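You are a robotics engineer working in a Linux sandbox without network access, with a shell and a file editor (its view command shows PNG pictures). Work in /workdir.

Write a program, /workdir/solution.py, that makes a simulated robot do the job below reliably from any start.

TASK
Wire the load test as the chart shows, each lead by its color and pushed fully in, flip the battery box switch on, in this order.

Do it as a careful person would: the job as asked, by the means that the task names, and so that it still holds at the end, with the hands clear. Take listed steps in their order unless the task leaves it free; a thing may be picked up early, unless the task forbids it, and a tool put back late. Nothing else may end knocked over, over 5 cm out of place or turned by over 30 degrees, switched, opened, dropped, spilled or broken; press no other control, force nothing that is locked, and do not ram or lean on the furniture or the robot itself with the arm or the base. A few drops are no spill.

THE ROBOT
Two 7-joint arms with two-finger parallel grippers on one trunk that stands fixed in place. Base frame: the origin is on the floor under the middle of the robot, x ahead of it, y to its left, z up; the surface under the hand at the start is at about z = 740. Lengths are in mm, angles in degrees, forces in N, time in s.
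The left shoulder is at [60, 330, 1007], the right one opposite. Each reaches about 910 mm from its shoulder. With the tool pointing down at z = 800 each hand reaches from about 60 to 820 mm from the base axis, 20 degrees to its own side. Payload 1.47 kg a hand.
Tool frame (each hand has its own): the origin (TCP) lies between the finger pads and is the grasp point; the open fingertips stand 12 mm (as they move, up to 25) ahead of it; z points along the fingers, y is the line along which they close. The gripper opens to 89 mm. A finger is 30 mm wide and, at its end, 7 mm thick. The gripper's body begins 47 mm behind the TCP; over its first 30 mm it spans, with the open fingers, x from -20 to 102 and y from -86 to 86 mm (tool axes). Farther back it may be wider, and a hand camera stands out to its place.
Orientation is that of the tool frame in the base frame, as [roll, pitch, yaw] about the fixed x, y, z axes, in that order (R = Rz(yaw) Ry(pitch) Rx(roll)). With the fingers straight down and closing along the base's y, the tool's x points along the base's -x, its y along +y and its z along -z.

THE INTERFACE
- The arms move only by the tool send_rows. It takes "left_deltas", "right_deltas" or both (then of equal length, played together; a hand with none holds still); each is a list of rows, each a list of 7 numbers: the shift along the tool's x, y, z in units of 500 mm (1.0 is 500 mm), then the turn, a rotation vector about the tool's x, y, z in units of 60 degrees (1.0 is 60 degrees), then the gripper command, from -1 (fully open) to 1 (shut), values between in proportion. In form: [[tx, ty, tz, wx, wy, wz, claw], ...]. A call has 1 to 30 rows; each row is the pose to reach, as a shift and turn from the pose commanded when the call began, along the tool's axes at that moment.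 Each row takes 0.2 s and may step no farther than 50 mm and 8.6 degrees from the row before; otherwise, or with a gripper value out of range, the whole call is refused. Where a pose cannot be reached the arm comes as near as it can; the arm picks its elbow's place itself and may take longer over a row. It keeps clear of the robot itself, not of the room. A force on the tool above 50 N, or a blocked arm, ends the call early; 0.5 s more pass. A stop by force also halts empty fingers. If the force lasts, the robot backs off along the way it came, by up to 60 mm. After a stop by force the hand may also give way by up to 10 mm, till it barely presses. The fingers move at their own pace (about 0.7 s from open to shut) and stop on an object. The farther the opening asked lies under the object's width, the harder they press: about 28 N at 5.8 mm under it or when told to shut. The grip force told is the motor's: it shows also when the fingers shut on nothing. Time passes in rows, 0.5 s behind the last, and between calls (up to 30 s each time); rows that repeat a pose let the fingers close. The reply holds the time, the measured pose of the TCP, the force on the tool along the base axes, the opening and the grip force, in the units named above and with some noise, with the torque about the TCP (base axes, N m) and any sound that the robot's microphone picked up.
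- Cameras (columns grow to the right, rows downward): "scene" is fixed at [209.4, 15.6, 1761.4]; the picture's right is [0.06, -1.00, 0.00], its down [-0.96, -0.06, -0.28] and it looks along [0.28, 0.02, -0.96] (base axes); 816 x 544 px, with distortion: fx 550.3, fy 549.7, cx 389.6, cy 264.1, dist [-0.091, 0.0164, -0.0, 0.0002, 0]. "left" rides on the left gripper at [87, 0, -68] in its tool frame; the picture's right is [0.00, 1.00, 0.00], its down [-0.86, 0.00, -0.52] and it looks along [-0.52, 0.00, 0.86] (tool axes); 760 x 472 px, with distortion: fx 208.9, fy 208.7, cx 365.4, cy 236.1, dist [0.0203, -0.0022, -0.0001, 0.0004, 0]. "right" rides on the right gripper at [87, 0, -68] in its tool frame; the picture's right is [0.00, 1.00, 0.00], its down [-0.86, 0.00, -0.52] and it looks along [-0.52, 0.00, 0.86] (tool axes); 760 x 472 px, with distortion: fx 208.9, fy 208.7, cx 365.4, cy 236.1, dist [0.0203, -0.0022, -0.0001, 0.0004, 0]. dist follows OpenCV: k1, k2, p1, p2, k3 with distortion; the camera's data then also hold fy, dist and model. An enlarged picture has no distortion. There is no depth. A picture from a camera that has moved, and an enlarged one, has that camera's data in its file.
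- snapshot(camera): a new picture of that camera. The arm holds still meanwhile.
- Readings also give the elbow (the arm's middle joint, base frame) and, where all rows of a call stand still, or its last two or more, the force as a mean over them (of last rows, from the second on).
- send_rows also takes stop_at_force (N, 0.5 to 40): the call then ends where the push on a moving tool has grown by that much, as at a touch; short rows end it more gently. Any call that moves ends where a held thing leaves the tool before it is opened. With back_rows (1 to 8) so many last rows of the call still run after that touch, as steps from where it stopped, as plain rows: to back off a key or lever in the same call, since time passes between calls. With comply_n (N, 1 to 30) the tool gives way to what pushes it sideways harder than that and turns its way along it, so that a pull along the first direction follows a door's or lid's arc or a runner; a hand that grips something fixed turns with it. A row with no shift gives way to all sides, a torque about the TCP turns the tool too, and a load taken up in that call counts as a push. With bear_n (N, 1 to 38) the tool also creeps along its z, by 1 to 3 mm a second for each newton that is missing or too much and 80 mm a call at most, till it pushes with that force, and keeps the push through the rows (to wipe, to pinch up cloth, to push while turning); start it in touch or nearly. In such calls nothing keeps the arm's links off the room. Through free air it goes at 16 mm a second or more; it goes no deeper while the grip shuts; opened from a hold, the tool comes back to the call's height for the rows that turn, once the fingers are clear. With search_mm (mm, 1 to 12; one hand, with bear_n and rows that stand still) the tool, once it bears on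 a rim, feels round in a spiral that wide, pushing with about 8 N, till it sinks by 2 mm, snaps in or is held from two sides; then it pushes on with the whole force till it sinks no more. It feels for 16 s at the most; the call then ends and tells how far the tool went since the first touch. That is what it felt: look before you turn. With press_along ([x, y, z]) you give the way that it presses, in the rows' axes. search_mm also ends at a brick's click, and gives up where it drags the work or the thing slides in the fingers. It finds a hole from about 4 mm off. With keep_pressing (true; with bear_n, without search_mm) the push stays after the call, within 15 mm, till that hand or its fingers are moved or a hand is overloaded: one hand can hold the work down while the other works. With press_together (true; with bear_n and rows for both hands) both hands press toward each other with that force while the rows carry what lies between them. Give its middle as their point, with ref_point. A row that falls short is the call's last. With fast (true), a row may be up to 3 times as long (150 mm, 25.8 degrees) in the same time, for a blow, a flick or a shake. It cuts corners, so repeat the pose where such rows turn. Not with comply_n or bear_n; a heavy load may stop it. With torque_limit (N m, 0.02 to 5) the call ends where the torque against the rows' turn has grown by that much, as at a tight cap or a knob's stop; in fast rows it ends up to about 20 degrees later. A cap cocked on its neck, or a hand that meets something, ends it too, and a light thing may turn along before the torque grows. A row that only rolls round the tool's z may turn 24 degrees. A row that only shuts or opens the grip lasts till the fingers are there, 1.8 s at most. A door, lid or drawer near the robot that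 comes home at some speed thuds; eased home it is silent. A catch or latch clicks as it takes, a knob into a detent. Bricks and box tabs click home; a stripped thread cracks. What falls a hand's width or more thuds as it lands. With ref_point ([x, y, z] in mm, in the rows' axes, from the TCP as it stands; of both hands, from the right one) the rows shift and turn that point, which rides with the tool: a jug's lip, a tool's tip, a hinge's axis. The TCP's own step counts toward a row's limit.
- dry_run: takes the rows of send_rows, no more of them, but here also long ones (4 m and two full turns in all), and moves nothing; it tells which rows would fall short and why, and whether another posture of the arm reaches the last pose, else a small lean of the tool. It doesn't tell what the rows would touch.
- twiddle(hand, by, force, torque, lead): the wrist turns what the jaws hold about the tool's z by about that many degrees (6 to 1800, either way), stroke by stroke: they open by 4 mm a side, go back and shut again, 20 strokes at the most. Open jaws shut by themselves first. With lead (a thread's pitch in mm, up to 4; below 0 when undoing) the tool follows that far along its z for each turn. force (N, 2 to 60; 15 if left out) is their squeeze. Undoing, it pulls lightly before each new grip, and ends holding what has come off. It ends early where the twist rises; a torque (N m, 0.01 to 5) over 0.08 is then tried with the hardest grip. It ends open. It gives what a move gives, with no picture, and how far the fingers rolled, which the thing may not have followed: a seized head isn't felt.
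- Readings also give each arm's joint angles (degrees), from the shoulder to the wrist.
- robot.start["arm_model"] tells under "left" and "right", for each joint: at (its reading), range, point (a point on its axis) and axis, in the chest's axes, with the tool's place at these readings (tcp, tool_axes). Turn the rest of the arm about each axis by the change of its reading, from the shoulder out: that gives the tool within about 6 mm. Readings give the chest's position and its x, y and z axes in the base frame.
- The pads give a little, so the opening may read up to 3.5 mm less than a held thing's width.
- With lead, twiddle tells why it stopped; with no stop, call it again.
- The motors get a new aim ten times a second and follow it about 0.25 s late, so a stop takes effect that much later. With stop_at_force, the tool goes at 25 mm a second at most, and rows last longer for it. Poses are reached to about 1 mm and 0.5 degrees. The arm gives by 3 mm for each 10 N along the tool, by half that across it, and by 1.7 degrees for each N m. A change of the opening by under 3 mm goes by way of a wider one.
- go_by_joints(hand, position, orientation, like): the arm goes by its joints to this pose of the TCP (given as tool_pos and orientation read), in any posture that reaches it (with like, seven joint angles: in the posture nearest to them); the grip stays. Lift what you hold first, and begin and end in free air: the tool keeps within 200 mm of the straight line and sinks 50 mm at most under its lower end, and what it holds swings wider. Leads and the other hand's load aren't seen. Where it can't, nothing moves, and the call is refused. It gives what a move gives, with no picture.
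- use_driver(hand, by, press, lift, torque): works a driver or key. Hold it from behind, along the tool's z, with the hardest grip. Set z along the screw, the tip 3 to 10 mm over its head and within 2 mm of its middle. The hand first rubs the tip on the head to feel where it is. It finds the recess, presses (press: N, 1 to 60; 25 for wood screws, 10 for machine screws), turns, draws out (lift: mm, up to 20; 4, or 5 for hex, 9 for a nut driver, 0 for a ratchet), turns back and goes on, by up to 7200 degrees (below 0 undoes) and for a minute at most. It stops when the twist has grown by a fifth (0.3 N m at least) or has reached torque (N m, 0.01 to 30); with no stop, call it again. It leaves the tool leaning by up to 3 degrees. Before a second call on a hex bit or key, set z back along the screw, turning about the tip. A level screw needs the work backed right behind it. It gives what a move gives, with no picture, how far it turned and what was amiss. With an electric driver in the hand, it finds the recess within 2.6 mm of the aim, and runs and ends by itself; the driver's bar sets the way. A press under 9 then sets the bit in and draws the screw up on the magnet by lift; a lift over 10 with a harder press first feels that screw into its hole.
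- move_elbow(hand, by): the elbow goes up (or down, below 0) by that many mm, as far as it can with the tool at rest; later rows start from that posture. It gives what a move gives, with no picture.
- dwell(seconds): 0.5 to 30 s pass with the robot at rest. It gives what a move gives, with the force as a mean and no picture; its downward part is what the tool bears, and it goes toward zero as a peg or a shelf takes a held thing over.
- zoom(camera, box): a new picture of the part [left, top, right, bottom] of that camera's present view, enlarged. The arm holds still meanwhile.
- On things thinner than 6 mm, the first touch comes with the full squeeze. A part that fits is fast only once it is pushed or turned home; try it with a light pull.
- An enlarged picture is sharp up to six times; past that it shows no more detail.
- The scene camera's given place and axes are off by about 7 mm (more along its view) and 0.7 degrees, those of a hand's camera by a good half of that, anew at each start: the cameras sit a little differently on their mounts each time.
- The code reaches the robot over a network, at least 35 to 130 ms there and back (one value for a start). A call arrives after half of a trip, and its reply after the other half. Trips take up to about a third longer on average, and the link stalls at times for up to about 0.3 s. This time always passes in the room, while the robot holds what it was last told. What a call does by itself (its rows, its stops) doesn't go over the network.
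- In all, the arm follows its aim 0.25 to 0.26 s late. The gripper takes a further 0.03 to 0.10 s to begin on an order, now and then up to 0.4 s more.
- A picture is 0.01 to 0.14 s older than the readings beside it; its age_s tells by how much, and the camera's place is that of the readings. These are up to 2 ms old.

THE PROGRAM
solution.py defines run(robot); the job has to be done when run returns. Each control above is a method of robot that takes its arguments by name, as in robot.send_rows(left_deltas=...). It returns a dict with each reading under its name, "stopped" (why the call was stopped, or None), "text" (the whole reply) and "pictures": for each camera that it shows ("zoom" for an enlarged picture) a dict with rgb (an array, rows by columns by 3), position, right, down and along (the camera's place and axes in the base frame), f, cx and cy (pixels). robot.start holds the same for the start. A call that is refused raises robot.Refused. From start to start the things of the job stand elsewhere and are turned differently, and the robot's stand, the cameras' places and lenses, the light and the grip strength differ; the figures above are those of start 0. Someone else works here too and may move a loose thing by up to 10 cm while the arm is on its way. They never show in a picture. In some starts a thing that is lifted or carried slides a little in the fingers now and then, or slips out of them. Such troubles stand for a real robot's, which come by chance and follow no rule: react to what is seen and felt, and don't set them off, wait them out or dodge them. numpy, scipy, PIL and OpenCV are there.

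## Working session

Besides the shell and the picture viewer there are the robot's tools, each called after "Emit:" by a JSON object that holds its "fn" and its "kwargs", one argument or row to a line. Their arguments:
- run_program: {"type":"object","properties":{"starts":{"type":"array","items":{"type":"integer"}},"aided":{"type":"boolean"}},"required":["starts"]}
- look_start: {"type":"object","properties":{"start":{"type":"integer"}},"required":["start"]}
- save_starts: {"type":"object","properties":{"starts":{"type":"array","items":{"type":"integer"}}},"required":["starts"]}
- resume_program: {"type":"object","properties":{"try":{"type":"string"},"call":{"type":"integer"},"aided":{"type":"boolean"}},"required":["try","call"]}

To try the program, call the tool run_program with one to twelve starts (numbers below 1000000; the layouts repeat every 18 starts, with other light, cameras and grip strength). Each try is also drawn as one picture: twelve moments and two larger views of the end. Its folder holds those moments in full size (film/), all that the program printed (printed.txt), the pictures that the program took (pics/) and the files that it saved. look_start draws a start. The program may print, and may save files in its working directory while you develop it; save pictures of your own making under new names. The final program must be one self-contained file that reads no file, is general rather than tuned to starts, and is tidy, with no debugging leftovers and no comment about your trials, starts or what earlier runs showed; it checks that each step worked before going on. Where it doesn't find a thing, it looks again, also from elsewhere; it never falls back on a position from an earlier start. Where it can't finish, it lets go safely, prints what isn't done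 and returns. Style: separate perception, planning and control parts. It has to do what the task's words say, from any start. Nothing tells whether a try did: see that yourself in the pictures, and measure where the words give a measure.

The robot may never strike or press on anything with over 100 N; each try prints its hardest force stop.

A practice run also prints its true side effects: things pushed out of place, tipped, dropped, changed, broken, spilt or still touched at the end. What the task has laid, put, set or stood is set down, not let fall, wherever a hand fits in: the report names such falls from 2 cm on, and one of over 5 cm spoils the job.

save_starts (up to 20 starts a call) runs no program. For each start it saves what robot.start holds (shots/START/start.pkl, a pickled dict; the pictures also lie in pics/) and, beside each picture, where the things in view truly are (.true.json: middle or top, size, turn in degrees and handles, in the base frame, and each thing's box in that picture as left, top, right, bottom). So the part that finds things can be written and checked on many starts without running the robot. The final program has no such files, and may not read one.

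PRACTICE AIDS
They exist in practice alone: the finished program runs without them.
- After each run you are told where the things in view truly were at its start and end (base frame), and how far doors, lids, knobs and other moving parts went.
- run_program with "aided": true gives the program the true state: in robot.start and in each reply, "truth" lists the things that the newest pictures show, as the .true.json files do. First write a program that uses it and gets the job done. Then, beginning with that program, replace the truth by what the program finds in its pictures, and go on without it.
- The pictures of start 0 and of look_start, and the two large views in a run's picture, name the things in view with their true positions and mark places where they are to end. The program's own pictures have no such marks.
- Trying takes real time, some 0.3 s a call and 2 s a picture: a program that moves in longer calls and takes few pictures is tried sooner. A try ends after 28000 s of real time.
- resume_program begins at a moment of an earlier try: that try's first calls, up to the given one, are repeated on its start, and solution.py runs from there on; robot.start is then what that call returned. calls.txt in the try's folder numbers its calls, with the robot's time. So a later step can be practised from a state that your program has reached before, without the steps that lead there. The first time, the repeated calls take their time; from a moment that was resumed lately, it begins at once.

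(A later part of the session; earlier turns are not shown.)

```bash
cd /workdir && cat src/00_head.py src/10_view.py src/11_boxes.py
```

```text
"""Wire the converter load test as its chart shows, then switch the battery box on.

Lengths are in mm, angles in degrees, forces in N.  The parts of this file:
  1. the job and the measures of its things
  2. perception: pictures in, places out
  3. planning: places in, choices out
  4. control: the motions, and the checks that follow each of them
"""
from dataclasses import dataclass, replace
from itertools import permutations, product

import cv2
import numpy as np
from scipy import ndimage
from scipy.optimize import least_squares
from scipy.spatial.transform import Rotation

# ======================================================================================
# 1. The job and the measures of its things
# ======================================================================================

# The boxes, from the left, and their sockets, from the left, with the colour of each.
SOCKETS = {
    "battery": (("+", "red"), ("-", "black")),
    "ammeter": (("IN", "red"), ("OUT", "yellow")),
    "converter": (("IN-", "black"), ("IN+", "red"), ("OUT+", "red"), ("OUT-", "black")),
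    "load": (("+", "red"), ("-", "black")),
}
CHART = {
    "red": (("battery", "+"), ("ammeter", "IN")),
    "black": (("battery", "-"), ("converter", "IN-")),
    "yellow": (("ammeter", "OUT"), ("converter", "IN+")),
    "orange": (("converter", "OUT+"), ("load", "+")),
    "blue": (("converter", "OUT-"), ("load", "-")),
}
COLOUR_OF = {socket: colour for colour, sockets in CHART.items() for socket in sockets}
BOX_WIDTH = {"battery": 113.0, "ammeter": 98.0, "converter": 168.0, "load": 108.0}
BOX_GAP = 25.0              # about this much lies between two boxes
SOCKET_PITCH = 40.0
SOCKET_HEIGHT = 42.0        # over the table
SWITCH_HEIGHT = 87.0
ROCKER_ARM, ROCKER_DOWN = 11.0, 88.4            # where its right end, ON, is pressed, and how high that then lies
HOLE_RING, DISC_RADIUS = 2.8, 7.9

# A plug, measured from its middle toward its pin.
PLUG_TAIL, PLUG_FRONT, PIN_TIP, PLUG_RADIUS = -27.0, 11.0, 27.0, 5.5
PLUG_PROFILE = ((-27.1, -27.0, -17.1, -17.0), (2.0, 2.6, 4.4, PLUG_RADIUS))     # its radius along it
PIN_LENGTH = PIN_TIP - PLUG_FRONT
CABLE_LENGTH = 340.0
TRACK_STEP = 4.0            # a cable is traced in such steps

TABLE = 740.0
UP = np.array([0.0, 0.0, 1.0])
SIDE = {"left": 1.0, "right": -1.0}
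FULL_GAP = 89.0
FINGER_WIDTH, FINGER_REACH = 30.0, 25.2         # the tips of nearly shut fingers stand this far ahead of the TCP
TOOL_TILT = 8.0                                 # keeps the gripper's body off the boxes
TOOL_ROLL = {("battery", "-"): -12.0, ("converter", "IN-"): 18.0}       # and off the tall ammeter beside these
HOVER = 120.0                                   # a hand comes down on a plug from this height
SWING_HEIGHT = 240.0                            # no lower than this does an arm change its posture
BOX_LEEWAY = 44.0                               # no box is pushed farther from its place
GATE = 60.0                                     # a plug is lined up this far short of its seat
EDGE_MARGIN = 92.0                              # no plug is laid nearer to the table's edge
CLUTTER_HEIGHT = 56.0                           # of the other things on the table
HAND_CAMERA = np.array([87.0, 0.0, -68.0])      # in the tool's frame


def heading(yaw, pitch=0.0):
    """The unit vector that points to this side and this much upward."""
    yaw, pitch = np.radians([yaw, pitch])
    return np.array([np.cos(yaw) * np.cos(pitch), np.sin(yaw) * np.cos(pitch), np.sin(pitch)])


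def yaw_of(vector):
    return float(np.degrees(np.arctan2(vector[1], vector[0])))


def wrap(angle):
    return (angle + 180.0) % 360.0 - 180.0


def norm(vector):
    return np.linalg.norm(vector, axis=-1)


def tool_axes(yaw, tilt, roll=0.0):
    """A tool that points down, its camera looking toward yaw, its fingers tilted forward."""
    lean = Rotation.from_euler("ZXY", [yaw, roll, -tilt], degrees=True).as_matrix()
    return lean @ np.diag([-1.0, 1.0, -1.0])


def turn_matrix(rotation_vector):
    return cv2.Rodrigues(np.radians(np.asarray(rotation_vector, float)))[0]


def turn_vector(matrix):
    return Rotation.from_matrix(matrix).as_rotvec(degrees=True)


def raised(pose, height):
    return pose[0] + UP * height, pose[1]


def aloft(pose, height, back=0.6):
    """The pose, taken up to this height over the table, and back a little where it is far out."""
    missing = max(0.0, TABLE + height - pose[0][2])
    return pose[0] + [np.clip(450 - pose[0][0], -back * missing, 0), 0, missing], pose[1]


def between(start, end, stride, swing=7.0):
    """Poses on the straight way from start to end, no more than stride and swing apart."""
    shift, turn = end[0] - start[0], turn_vector(start[1].T @ end[1])
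    count = int(max(1, np.ceil(norm(shift) / stride), np.ceil(norm(turn) / swing)))
    return [(start[0] + shift * part, start[1] @ turn_matrix(turn * part))
            for part in np.arange(1, count + 1) / count]


# ======================================================================================
# 2. Perception
# ======================================================================================

class View:
    """A picture and its camera; mount is how the camera truly sits (a shift and a turn)."""

    def __init__(self, picture, mount=np.zeros(6)):
        self.picture, self.rgb = picture, np.asarray(picture["rgb"])
        given = np.stack([picture["right"], picture["down"], picture["along"]], axis=1)
        given = Rotation.from_matrix(given).as_matrix()
        self.place = np.asarray(picture["position"], float) + given @ mount[:3]
        self.axes = given @ turn_matrix(mount[3:])
        self.focal = np.array([picture["f"], picture.get("fy", picture["f"])], float)
        self.centre = np.array([picture["cx"], picture["cy"]], float)
        self.lens = np.asarray(picture.get("dist", np.zeros(5)), float)

    def _distorted(self, flat):
        k1, k2, p1, p2, k3 = self.lens
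        x, y = flat[..., 0], flat[..., 1]
        r2 = np.minimum(x * x + y * y, 6.0)
        radial = 1 + r2 * (k1 + r2 * (k2 + r2 * k3))
        return np.stack([x * radial + 2 * p1 * x * y + p2 * (r2 + 2 * x * x),
                         y * radial + 2 * p2 * x * y + p1 * (r2 + 2 * y * y)], axis=-1)

    def pixels(self, points):
        local = (np.asarray(points, float) - self.place) @ self.axes
        flat = local[..., :2] / np.maximum(local[..., 2:], 1.0)
        return (self._distorted(flat) if self.lens.any() else flat) * self.focal + self.centre

    def slide(self, points, origin, normal=UP):
        """The points, moved along their lines of sight into a plane."""
        ray = np.asarray(points, float) - self.place
        return self.place + ray * (((origin - self.place) @ normal) / (ray @ normal))[..., None]

    def shows(self, points):
        pixels = self.pixels(points)
        return np.all((pixels >= 0) & (pixels <= np.array(self.rgb.shape[1::-1]) - 1), axis=-1)

    def sample(self, points, image=None):
        """What the picture (or an image laid over it) holds at a 2-D array of points."""
        image = self.rgb if image is None else image
        pixels = self.pixels(points).astype(np.float32)
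        return cv2.remap(image, pixels, None, cv2.INTER_LINEAR,
                         borderMode=cv2.BORDER_REPLICATE).astype(np.float32)


def lattice(origin, across, columns, down, rows):
    """Points in a plane, as an array of rows by columns."""
    return origin + np.asarray(rows)[:, None, None] * down + np.asarray(columns)[None, :, None] * across


def peak_of(curves):
    """Where each curve (last axis) is highest, in fractions of an index."""
    index = np.clip(curves.argmax(axis=-1), 1, curves.shape[-1] - 2)
    before, top, after = (np.take_along_axis(curves, (index + k)[..., None], -1)[..., 0] for k in (-1, 0, 1))
    return index + np.clip(0.5 * (after - before) / np.maximum(2 * top - before - after, 1e-6), -1, 1)


def colour_masks(rgb, white=170.0):
    """For each lead's colour but black, the pixels that have it; glare pales colours and yellows orange."""
    glare = np.clip((np.float32(rgb).max(axis=-1) - 235) / 18, 0, 1)
    hue, saturation, value = np.moveaxis(cv2.cvtColor(np.float32(rgb / white / 1.5), cv2.COLOR_RGB2HSV), -1, 0)
    vivid = (saturation > 0.38 - 0.21 * glare) & (saturation * value > 0.09)
    amber = 36 + 40 * glare * (0.72 - saturation).clip(0)
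    return {"red": vivid & ((hue > 340) | (hue < 12)),
            "orange": vivid & (hue >= 12) & (hue < amber),
            "yellow": vivid & (hue >= amber) & (hue < 68),
            "blue": vivid & (hue > 205 - 15 * glare) & (hue < 245)}


# ---- The boxes -------------------------------------------------------------------------

@dataclass
class Box:
    """A box's front: the middle of its row of sockets, and the way that plugs go in."""
    name: str
    middle: np.ndarray
    yaw: float

    @property
    def inward(self):
        return heading(self.yaw)

    @property
    def leftward(self):
        return heading(self.yaw + 90)

    @property
    def sockets(self):
        count = len(SOCKETS[self.name])
        return self.middle + np.outer((count - 1) / 2 - np.arange(count), self.leftward) * SOCKET_PITCH

    def socket(self, label):
        return self.sockets[[name for name, _ in SOCKETS[self.name]].index(label)]

    def front(self, margin):
        """The corners of the part of the front that lies within margin of the sockets."""
        return np.array([end + self.leftward * side * margin + UP * rise * margin
                         for end, side in zip(self.sockets[[0, -1]], (1, -1)) for rise in (-1, 1)])

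    @property
    def bulk(self):
        """The corners of a block that holds the box."""
        half = BOX_WIDTH[self.name] / 2 + 4
        return np.array([self.middle + self.inward * depth + self.leftward * side + UP * rise
                         for depth in (-4, 100) for side in (-half, half) for rise in (-SOCKET_HEIGHT, 90)])

    def neighbour(self, name):
        """Where the next box to the right is to be expected."""
        step = (BOX_WIDTH[self.name] + BOX_WIDTH[name]) / 2 + BOX_GAP
        return Box(name, self.middle - heading(90) * step, 0.0)


def yellow_boxes(view):
    """Rough fronts of the large yellow things in a view, the nearest first."""
    cell = 4.0
    points = lattice(UP * TABLE, heading(90), np.arange(-700, 700, cell), heading(0), np.arange(200, 1000, cell))
    yellow = colour_masks(view.sample(points))["yellow"] & view.shows(points)
    labels, count = ndimage.label(ndimage.binary_opening(yellow, np.ones((7, 7))))
    fronts = []
    for label in range(1, count + 1):
        blob = points[labels == label]
        if len(blob) * cell ** 2 > 4000:
            foot = blob[blob[:, 0] < blob[:, 0].min() + 25]
            fronts.append(Box("battery", foot.mean(axis=0) + [-15.0, 0.0, SOCKET_HEIGHT], 0.0))
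    return sorted(fronts, key=lambda box: box.middle[0])


def socket_pattern(cell):
    """How a socket looks in blue light (two bright rings), and the radius of each cell."""
    steps = np.arange(-round(9 / cell), round(9 / cell) + 1) * cell
    radius = np.hypot(*np.meshgrid(steps, steps))
    rings = 0.6 * np.exp(-((radius - HOLE_RING) / 0.7) ** 2) + np.exp(-((radius - DISC_RADIUS - 0.4) / 0.8) ** 2)
    return np.float32(rings), radius


def disc_centre(view, point, leftward):
    """The centre of the socket's disc near a point, by its rim; None where there is no rim."""
    angles, radii = np.linspace(0, 2 * np.pi, 48, endpoint=False), np.arange(5.6, 10.4, 0.1)
    spokes = np.outer(np.cos(angles), leftward) + np.outer(np.sin(angles), UP)
    terms = np.stack([np.cos(angles), np.sin(angles), np.cos(2 * angles), np.sin(2 * angles),
                      np.ones_like(angles)], axis=1)
    for _ in range(2):
        blue = view.sample(point + spokes[:, None] * radii[None, :, None])[..., 2]
        rim = radii[0] + 0.1 * peak_of(ndimage.gaussian_filter1d(blue, 2.5, axis=1, order=1))
        miss = rim - np.median(rim)
        for slack in (1.0, 0.5, 0.25, 0.15):
            weight = 1 / (1 + (miss / slack) ** 2)
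            shape = np.linalg.lstsq(terms * weight[:, None], rim * weight, rcond=None)[0]
            miss = rim - terms @ shape
        point = point + shape[0] * leftward + shape[1] * UP
    return point if np.mean(np.abs(miss) < 0.25) > 0.85 else None


def disc_colour(view, point, leftward):
    angles = np.linspace(0, 2 * np.pi, 24, endpoint=False)
    ring = point + 5.4 * (np.outer(np.cos(angles), leftward) + np.outer(np.sin(angles), UP))
    masks = colour_masks(view.sample(ring[None]))
    return next((colour for colour in ("yellow", "red") if masks[colour].mean() > 0.8), "black")


def find_box(view, guess, margin):
    """The box whose sockets lie within margin of the guess, with their pixels; or None."""
    planes = (Box(guess.name, guess.middle + guess.inward * depth, guess.yaw + turn)
              for turn, depth in product((0, 12, -12), (0, 18, -18, 36, -36)))
    return next(filter(None, (box_in_plane(view, plane, margin) for plane in planes)), None)


def box_in_plane(view, guess, margin):
    cell, reach = 0.3, margin + 10
    half = norm(guess.sockets[0] - guess.middle) + reach
    points = lattice(guess.middle, guess.leftward, np.arange(-half, half, cell), UP, np.arange(-reach, reach, cell))
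    rings, radius = socket_pattern(cell)
    match = cv2.matchTemplate(view.sample(points)[..., 2], rings, cv2.TM_CCOEFF_NORMED,
                              mask=np.float32(radius < DISC_RADIUS + 0.8))
    match = np.pad(np.nan_to_num(match, posinf=0, neginf=0), len(rings) // 2)
    peaks = np.argwhere((match == ndimage.maximum_filter(match, 25)) & (match > 0.25))
    discs = []
    for row, column in sorted(peaks, key=lambda peak: -match[tuple(peak)])[:16]:
        centre = disc_centre(view, points[row, column], guess.leftward)
        if centre is not None and view.shows(centre):
            discs.append((view.slide(centre, guess.middle), disc_colour(view, centre, guess.leftward)))
    choices = [[place for place, colour in discs if colour == wanted] for _, wanted in SOCKETS[guess.name]]
    for places in map(np.array, product(*choices)):
        box = Box(guess.name, places.mean(axis=0), wrap(yaw_of(places[0] - places[-1]) - 90))
        if norm(box.sockets - places).max() < 1.2 * len(places) and abs(wrap(box.yaw - guess.yaw)) < 30:
            return box, view.pixels(places)
    return None


def calibrate(sightings, boxes):
    """Fit a hand camera's mount and the boxes to sightings (picture, box name, socket pixels)."""
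    names = sorted({name for _, name, _ in sightings})

    def unpack(values):
        return values[:6], {name: Box(name, np.array([x, y, TABLE + SOCKET_HEIGHT]), yaw)
                            for name, (x, y, yaw) in zip(names, values[6:].reshape(-1, 3))}

    def misses(values):
        mount, fitted = unpack(values)
        terms = [mount / [4, 4, 4, 0.5, 0.5, 0.5]]
        for picture, name, pixels in sightings:
            view, sockets = View(picture, mount), fitted[name].sockets
            miss = (view.pixels(sockets) - pixels) / view.focal * norm(sockets - view.place)[:, None]
            terms += [miss.mean(axis=0) / 0.15, (miss - miss.mean(axis=0)).ravel() / 0.04]
        return np.concatenate(terms)

    first = np.concatenate([np.zeros(6)] + [[*boxes[name].middle[:2], boxes[name].yaw] for name in names])
    return unpack(least_squares(misses, first, loss="soft_l1", f_scale=2.0).x)


def print_on_front(view, box, margin=0.0):
    """The lines printed on a box's front, as if seen from straight ahead, and the place of each cell."""
    half = BOX_WIDTH[box.name] / 2 - 9 + margin
    points = lattice(box.middle, box.leftward, np.arange(-half, half, 0.5),
                     UP, np.arange(-32 - margin, 26 + margin, 0.5))
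    light = np.log(view.sample(points) + 20)
    lines = cv2.GaussianBlur(light, (0, 0), 1.6) - cv2.GaussianBlur(light, (0, 0), 5.0)
    return lines / np.sqrt(cv2.GaussianBlur(lines ** 2, (0, 0), 8.0).mean(axis=-1, keepdims=True) + 0.002), points


def follow_box(view, box, known_print, margin):
    """Where a box stands now, by the print on its front, and how well that matches."""
    def best_at(yaw):
        turned = Box(box.name, box.middle, yaw)
        match = cv2.matchTemplate(print_on_front(view, turned, margin)[0], known_print, cv2.TM_CCORR_NORMED)
        row, column = np.unravel_index(match.argmax(), match.shape)
        seen = box.middle + (peak_of(match[row]) / 2 - margin) * turned.leftward \
            + (peak_of(match[:, column]) / 2 - margin) * UP
        return Box(box.name, view.slide(seen, box.middle), yaw), float(match.max())

    for turns, next_margin in ((range(-21, 22, 3), 6.0), (range(-8, 9, 2), 3.0)):
        box, _ = max((best_at(box.yaw + turn) for turn in turns), key=lambda fit: fit[1])
        margin = next_margin
    matches = np.array([best_at(box.yaw + turn)[1] for turn in range(-2, 3)])
    return best_at(box.yaw + peak_of(matches) - 2)


def find_socket(view, point, leftward, margin=6.0):
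    """The hole near a point, by the ring printed round it, in the plane of the front; or None."""
    cell = 0.15
    rings, radius = socket_pattern(cell)
    steps = np.arange(-margin - 9, margin + 9, cell)
    blue = view.sample(lattice(point, leftward, steps, UP, steps))[..., 2]
    match = cv2.matchTemplate(blue, rings, cv2.TM_CCOEFF_NORMED, mask=np.float32(radius < 4.6))
    match = np.nan_to_num(match, posinf=0, neginf=0)
    row, column = np.array(np.unravel_index(match.argmax(), match.shape)) + len(rings) // 2
    return point + steps[column] * leftward + steps[row] * UP if match.max() > 0.45 else None


def find_switch(view, battery):
    """The middle of the rocker, the dark patch on the battery box's top; or None."""
    cell = 0.4
    points = lattice(battery.middle + UP * (SWITCH_HEIGHT - SOCKET_HEIGHT), battery.leftward,
                     np.arange(-40, 40, cell), battery.inward, np.arange(4, 60, cell))
    brightness = view.sample(points).max(axis=-1)
    dark = ndimage.binary_fill_holes(brightness < 0.55 * np.median(brightness))
    labels, count = ndimage.label(wide_parts(dark, 4 / cell))
    patches = [points[labels == label] for label in range(1, count + 1)]
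    patches = [patch for patch in patches if 200 < len(patch) * cell ** 2 < 900]
    return patches[0].mean(axis=0) if len(patches) == 1 else None
```

```bash
cd /workdir && cat src/12_leads.py src/20_arm.py
```

```text
# ---- The leads -------------------------------------------------------------------------

@dataclass(eq=False)
class Plug:
    """A plug: its middle, and the way that its pin points."""
    colour: str
    centre: np.ndarray
    yaw: float
    pitch: float = 0.0

    @property
    def axis(self):
        return heading(self.yaw, self.pitch)

    def at(self, along):
        return self.centre + np.multiply.outer(along, self.axis)

    def outline(self, eye):
        """Points on the outline of the plug's coloured part, as it is seen from eye."""
        side = np.cross(self.axis, eye - self.centre)
        side /= norm(side)
        near = np.cross(side, self.axis) * np.sign((self.at(PLUG_FRONT) - eye) @ self.axis)
        along = np.array([-29, -26, -24, -22, -20, -14, -11, -8, -5, -2, 1, 4, 7, 9.0])
        flank = np.outer(np.interp(along, *PLUG_PROFILE), side)
        angles = np.radians([-60, -48, -36, -24, 24, 36, 48, 60])
        rim = PLUG_RADIUS * (np.outer(np.cos(angles), near) + np.outer(np.sin(angles), side))
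        return np.concatenate([self.at(along) + flank, self.at(along) - flank, self.at(PLUG_FRONT) + rim])


def table_colour(rgb):
    pixels = np.float32(rgb[::4, ::4]).reshape(-1, 3)
    grey = pixels[pixels.min(axis=1) >= 0.7 * pixels.max(axis=1)]
    return np.median(grey[grey.mean(axis=1) >= 0.6 * np.percentile(grey.mean(axis=1), 90)], axis=0)


def depth_in(mask):
    """How many cells each cell of a mask lies from its edge."""
    return np.clip(cv2.distanceTransform(np.uint8(mask), cv2.DIST_L2, 5) - 0.5, 0, 500)


def wide_parts(mask, radius):
    """The parts of a mask that a disc of this radius fits in."""
    return mask & grown(depth_in(mask) >= radius, radius + 2)


def grown(mask, radius):
    return depth_in(~mask) < radius


def largest_part(mask):
    labels, _ = ndimage.label(mask)
    return labels == np.bincount(labels[mask], minlength=2)[1:].argmax() + 1


def bulky_things(bare, millimetre):
    """The pixels that show neither the table nor something slim that lies on it."""
    rim = int(25 * millimetre)
    table = largest_part(~wide_parts(np.pad(~bare, rim, mode="edge"), 4.5 * millimetre))
    return grown(wide_parts(~table, 24 * millimetre), 12 * millimetre)[rim:-rim, rim:-rim] & ~table[rim:-rim, rim:-rim]


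class LeadView:
    """A view split up by the leads' colours; solids (corner points) are what else it is known to show."""

    def __init__(self, view, solids, close=False):
        self.view = view
        millimetre = view.focal[0] / (view.place[2] - TABLE)
        rgb, white = cv2.GaussianBlur(np.float32(view.rgb), (0, 0), 0.6), table_colour(view.rgb)
        most, least = (rgb / white).max(axis=-1), (rgb / white).min(axis=-1)
        grey = least > 0.62 * most - 0.03
        black = grey & (most < 0.6) & grown(grey & (most < 0.43), 1.0)
        masks = {**colour_masks(rgb, white), "black": ~grown(~grown(black, 1.5 * millimetre), 1.5 * millimetre)}
        solid = np.zeros(most.shape, np.uint8)
        for corners in solids:
            cv2.fillConvexPoly(solid, cv2.convexHull(np.int32(view.pixels(corners).clip(-9999, 9999))), 1)
        if not close:
            solid |= bulky_things((most > 0.56) & (least > 0.7 * most) & (solid == 0), millimetre)
        self.open = np.float32(solid == 0)
        masks = {colour: cv2.medianBlur(np.uint8(mask), 3) > solid for colour, mask in masks.items()}
        self.inside = {}
        for colour, mask in masks.items():
            hidden = np.any([solid] + [masks[other] for other in masks if other != colour], axis=0)
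            self.inside[colour] = np.where(grown(hidden, 1.0), np.nan, depth_in(mask) - depth_in(~mask))

    def read(self, points, colours):
        """How many mm inside each colour's outline the points appear; NaN where they are hidden."""
        view = self.view
        pixels = np.float32(view.pixels(points))
        scale = np.float32((points - view.place) @ view.axes[:, 2] / view.focal[0])
        return scale * np.array([cv2.remap(self.inside[colour], pixels, None, cv2.INTER_LINEAR, borderValue=np.nan)
                                 for colour in colours])


def fit_plug(views, guess, slack=(20.0, 20.0, 4.0, 40.0, 8.0)):
    """The plug whose outline best fits the views, and the share of its outline that they bear out.

    slack tells how far x, y, z, yaw and pitch may well be from the guess."""
    first = np.array([*guess.centre, guess.yaw, guess.pitch, 0.0])

    def misses(values):
        plug = Plug(guess.colour, values[:3], *values[3:5])
        return np.concatenate([view.read(plug.outline(view.view.place)[None], [plug.colour]).ravel()
                               for view in views]) - values[5]

    def terms(change):
        miss = np.nan_to_num(misses(first + change))
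        return np.concatenate([np.where(miss > 0, 1.2 * np.tanh(miss / 1.2), miss) / 0.5, change / [*slack, 0.3]])

    def rates(change):
        return np.stack([terms(change + step) - terms(change - step) for step in 0.2 * np.eye(6)], axis=1) / 0.4

    values = first + least_squares(terms, np.zeros(6), rates, loss="cauchy", max_nfev=25).x
    miss = misses(values)
    counted = np.sum(miss < 0.9) + 0.5 * np.sum(miss >= 0.9)     # more of the same colour may lie alongside
    borne_out = np.sum(np.abs(miss) < 0.9) / max(counted, 0.6 * len(miss) / len(views))
    return Plug(guess.colour, values[:3], wrap(values[3]), values[4]), borne_out


def plug_near(view, guess):
    """The loose plug that a close view shows at a guess; or None."""
    plug, borne_out = fit_plug([view], guess, (10, 10, 0.3, 20, 1))
    return plug if borne_out >= 0.5 else None


def lead_at(view, plug, place, yaw):
    """The plug, if a close view shows its cable running through a place; else None."""
    stretch = place + np.outer(np.arange(-14, 6), heading(yaw))
    return plug if np.mean(view.read(stretch[None], [plug.colour]) > -1.5) >= 0.4 else None


def slid_onto_edges(view, plug, edges, outwards, along, across):
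    """The plug, slid along and across itself to where its colour ends at these edge points; or None."""
    rgb = np.float32(view.rgb)
    image = -np.log(rgb.max(axis=-1) + 15) if plug.colour == "black" else np.float32(colour_masks(rgb)[plug.colour])
    image = cv2.GaussianBlur(image, (0, 0), 1.5)
    shifts = lattice(np.zeros(3), heading(plug.yaw + 90), np.arange(-across, across + 0.1, 0.15),
                     plug.axis, np.arange(*along, 0.2))
    match = sum(weight * view.sample(edge + step * outward + shifts, image) for edge, outward in zip(edges, outwards)
                for step, weight in ((-2.0, 0.3), (-0.3, 0.7), (0.3, -0.7), (1.0, -0.3))) / len(edges)
    if match.max() < 0.25:
        return None
    return Plug(plug.colour, plug.centre + shifts.reshape(-1, 3)[match.argmax()], plug.yaw, plug.pitch)


def held_plug(view, plug):
    """Where a plug sits between the fingers, by its front rim; or None."""
    rim = plug.outline(view.place)[-8:]
    return slid_onto_edges(view, plug, rim, (rim - plug.at(PLUG_FRONT)) / PLUG_RADIUS, (-14, 14), 3)


def plug_in_socket(view, seat):
    """The plug that sticks in a socket, fully or not, by its shoulders and flanks as seen from above; or None."""
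    side = np.cross(seat.axis, view.place - seat.centre)
    sides = np.outer((-1, 1), side / norm(side))
    flanks = [(seat.at(along) + way * np.interp(along, *PLUG_PROFILE), way)
              for along in (-29.0, -25.0, -19.0, -15.5, 0.0) for way in sides]
    shoulders = [(seat.at(-17.0) + way * 4.9, -seat.axis) for way in sides]
    return slid_onto_edges(view, seat, *zip(*flanks, *shoulders), (-PIN_LENGTH - 2, 5), 5)


class Relief:
    """The table from above, carved out of several views: where each lead runs, and how high."""

    CELL = 1.5

    def __init__(self, views, low, high):
        self.views, self.low = views, np.array([low[0], low[1], TABLE])
        self.points = lattice(self.low, heading(90), np.arange(0, high[1] - low[1], self.CELL),
                              heading(0), np.arange(0, high[0] - low[0], self.CELL))
        girth = np.full((len(CHART), *self.points.shape[:2]), -9.0, np.float32)
        height = np.zeros_like(girth)
        for level in np.arange(2.0, 64.0, 3.5):
            inside = np.array([view.read(self.points + UP * level, CHART) for view in views])
            count = np.isfinite(inside).sum(axis=0)
            votes = np.nansum(np.clip(np.minimum(inside, 2.5 * inside), -9, 10), axis=0)
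            here = np.where(count >= 2, votes / np.maximum(count, 1) - 0.004 * level, -9)
            height[here > girth] = level
            girth = np.float32(np.maximum(girth, here))
        self.girth, self.height = dict(zip(CHART, girth)), dict(zip(CHART, height))
        self.crossed = grown(girth.max(axis=0) > 0.2, 2.0)      # here one lead may hide another
        seen = [view.view.shows(self.points) & (view.view.sample(self.points, view.open) > 0.5) for view in views]
        table = largest_part(wide_parts(np.any(seen, axis=0), 25 / self.CELL))
        self.room = depth_in(table) * self.CELL
        self.edge = self.low[0] + np.median(table.argmax(axis=0)) * self.CELL
        self.clutter = ~table & (self.points[..., 0] > self.edge + 30)

    def at(self, image, points):
        """What one of the maps holds under these points."""
        cells = np.rint((np.asarray(points)[..., :2] - self.low[:2]) / self.CELL).astype(int)
        cells = np.clip(cells, 0, np.array(image.shape) - 1)
        return image[cells[..., 0], cells[..., 1]]

    def cloud(self, colour):
        """Points that cover a lead; specks are left out."""
        mask = (self.girth[colour] > 0.2) & (self.room > 2)
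        labels, count = ndimage.label(grown(mask, 1.0))
        strength = ndimage.sum_labels(self.girth[colour] * mask, labels, range(count + 1))
        return (self.points + self.height[colour][..., None] * UP)[mask & (strength[labels] > 60)]

    def _plug_shapes(self, colour):
        """Places and turns in which a lead is as thick as a plug would be, the likeliest first."""
        girth, along = self.girth[colour], np.arange(-39.0, 16.0, 3.0)
        wanted = np.minimum(np.interp(along, (-28, -15), (2.0, PLUG_RADIUS)), PLUG_FRONT - along).clip(-1, None)
        cells = (girth > 3.0) & (self.room > 6) & (self.height[colour] < SOCKET_HEIGHT + 8)
        places = self.points[cells] + np.outer(self.height[colour][cells].clip(PLUG_RADIUS, None), UP)
        yaws = np.arange(-180, 180, 6)
        lines = np.array([np.outer(along + 3, heading(yaw)) for yaw in yaws])
        excess = self.at(girth, places[:, None, None] + lines).clip(-1, None) - wanted
        likeness = np.exp(-(excess / np.where(excess > 0, 2.8, 1.6)) ** 2).mean(axis=-1)
        for cell, turn in sorted(np.argwhere(likeness > 0.45), key=lambda index: -likeness[tuple(index)]):
            yield Plug(colour, places[cell] + 3 * heading(yaws[turn]), yaws[turn])

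    def plugs(self, colour, count, seated):
        """Up to count loose plugs of a colour; seated are the plugs that are in their sockets."""
        def apart(plug, others, slack):
            return all(norm(plug.at(-5.0) - other.at(np.arange(-35.0, 8.0))).min() > slack
                       for other in others if other.colour == colour)

        guesses, fits, sure = [], [], []
        for guess in self._plug_shapes(colour):
            if len(guesses) == 14 or len(sure) == count:
                break
            if apart(guess, seated, 16) and apart(guess, sure, 8) and all(
                    norm(guess.centre - other.centre) > 5 or abs(wrap(guess.yaw - other.yaw)) > 25
                    for other in guesses):
                guesses.append(guess)
                plug, borne_out = fit_plug(self.views, guess)
                fits.append((borne_out - 0.02 * (10 - len(self.trace(plug, 40))), plug))
                if fits[-1][0] > 0.8 and apart(plug, seated + sure, 8):
                    sure.append(plug)
        found = []
        for merit, plug in sorted(fits, key=lambda fit: -fit[0]):
            if merit > 0.55 and apart(plug, seated + found, 8):
                plug.q = merit  #DEV
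                if plug.centre[2] < TABLE + 9 and abs(plug.pitch) < 5:
                    plug.centre[2], plug.pitch = TABLE + PLUG_RADIUS, 0.0
                found.append(plug)
        return found[:count]

    def loose_plugs(self, seated):
        return [plug for colour in CHART
                for plug in self.plugs(colour, 2 - sum(other.colour == colour for other in seated), seated)]

    def trace(self, plug, length):
        """Places along the cable behind a plug, each with the way toward the plug.

        Many ways are followed at once, since another lead may hide the cable for a stretch."""
        girth = self.girth[plug.colour].clip(np.where(self.crossed, -0.3, -3.0), 1.5)
        turns = np.arange(-24.0, 25.0, 4.0)
        ways, merits = np.array([[[*plug.at(PLUG_TAIL)[:2], plug.yaw]]]), np.zeros((1, 1))
        best, best_merit = ways[0], 0.0
        for _ in range(int(length / TRACK_STEP)):
            yaws = ways[:, -1, 2:] + turns
            places = ways[:, -1:, :2] - TRACK_STEP * np.stack([np.cos(np.radians(yaws)), np.sin(np.radians(yaws))], -1)
            ends = np.dstack([places, yaws]).reshape(-1, 3)
            merit = (merits[:, -1:] + self.at(girth, places) - 0.0015 * turns ** 2).ravel()
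            ranked = np.argsort(-merit)
            ranked = ranked[merit[ranked] > merits.max(axis=1)[ranked // len(turns)] - 7]
            kept = ranked[np.sort(np.unique(np.rint(ends[ranked] / [2, 2, 8]), axis=0, return_index=True)[1])[:60]]
            if not len(kept):
                break
            ways = np.concatenate([ways[kept // len(turns)], ends[kept, None]], axis=1)
            merits = np.concatenate([merits[kept // len(turns)], merit[kept, None]], axis=1)
            if merits[0, -1] > best_merit:
                best, best_merit = ways[0], merits[0, -1]
        track, level = [], plug.at(PLUG_TAIL)[2]
        for x, y, yaw in best[1:]:
            if self.at(girth, (x, y)) > 0:
                level += np.clip(TABLE + self.at(self.height[plug.colour], (x, y)) - level, -1.5, 1.5)
            track.append((np.array([x, y, level]), yaw))
        return track

    def breaks(self, colour, track):
        """The steps of a track at which nearly all views show the cable broken off, as it is under another."""
        if not track:
            return []
        strips = np.concatenate([lattice(place, heading(yaw + 90), np.arange(-4, 4.1, 0.8),
                                         heading(yaw), (1.5, 0.5, -0.5, -1.5)) for place, yaw in track])
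        broken = seen = np.zeros(len(track))
        for view in self.views:
            clear = np.all(view.view.shows(strips) & (view.view.sample(strips, view.open) > 0.5), axis=1)
            gaps = ndimage.binary_opening(clear & ~np.any(view.read(strips, [colour])[0] > 0, axis=1), np.ones(3))
            broken, seen = broken + ndimage.binary_dilation(gaps, np.ones(11))[2::4], seen + clear[2::4]
        return np.flatnonzero(broken >= 0.8 * seen.clip(2))


# ======================================================================================
# 3. Planning
# ======================================================================================

class Arm:
    """An arm's kinematics, to foresee where the joints go as the tool moves."""

    ELBOW_OUT = np.array([-50.0, 52.0, 80.0, 115.0, -60.0, 62.0, -125.0])

    def __init__(self, model, chest, chest_axes):
        chest, chest_axes = np.asarray(chest, float), np.asarray(chest_axes, float)
        self.rest, self.limits = np.array(model["at"], float), np.array(model["range"], float)
        self.points = chest + np.array(model["point"]) @ chest_axes
        self.axes = np.array(model["axis"]) @ chest_axes
        self.tool = (chest + np.array(model["tcp"]) @ chest_axes, (np.array(model["tool_axes"]) @ chest_axes).T)

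    def chain(self, joints):
        """The tool's pose, and a point and the axis of each joint."""
        turn, shift, points, axes = np.eye(3), np.zeros(3), [], []
        for point, axis, change in zip(self.points, self.axes, joints - self.rest):
            points.append(turn @ point + shift)
            axes.append(turn @ axis)
            own = turn_matrix(axis * change)
            shift, turn = shift + turn @ (point - own @ point), turn @ own
        return (turn @ self.tool[0] + shift, turn @ self.tool[1]), np.array(points), np.array(axes)

    def _toward(self, joints, goal):
        """The least change of the free joints that brings the tool toward a pose."""
        pose, points, axes = self.chain(joints)
        rates = np.vstack([np.radians(np.cross(axes, pose[0] - points)).T, 5 * axes.T])
        miss = np.concatenate([goal[0] - pose[0], 5 * turn_vector(goal[1] @ pose[1].T)])
        low, high = self.limits.T + np.array([[2.0], [-2.0]])
        for _ in range(2):
            moved = joints + rates.T @ np.linalg.solve(rates @ rates.T + 0.05 * np.eye(6), miss)
            stuck = ((moved < low) & (joints <= low)) | ((moved > high) & (joints >= high))
            if not stuck.any():
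                break
            rates = rates * ~stuck
        return np.clip(moved, low, high), norm(miss)

    def follow(self, joints, poses):
        """The joints after straight moves through the poses; None where the arm can't follow."""
        for goal in poses:
            for pose in between(self.chain(joints)[0], goal, 40.0, 10.0) + [goal] * 3:
                joints, miss = self._toward(joints, pose)
            if miss > 1.0 or joints[3] < 32.0:
                return None
        return joints

    def posture_for(self, joints, poses):
        """The joints at the first pose from which the arm can follow the rest; or None.

        Where the present posture won't do, one is found by going backward from a good one at the end."""
        for seed, way in ((joints, poses[:1]), (self.ELBOW_OUT, poses[::-1]), (self.ELBOW_OUT, poses[:1])):
            first = self.follow(seed, way)
            if first is not None and self.follow(first, poses[1:]) is not None:
                return first
        return None
```

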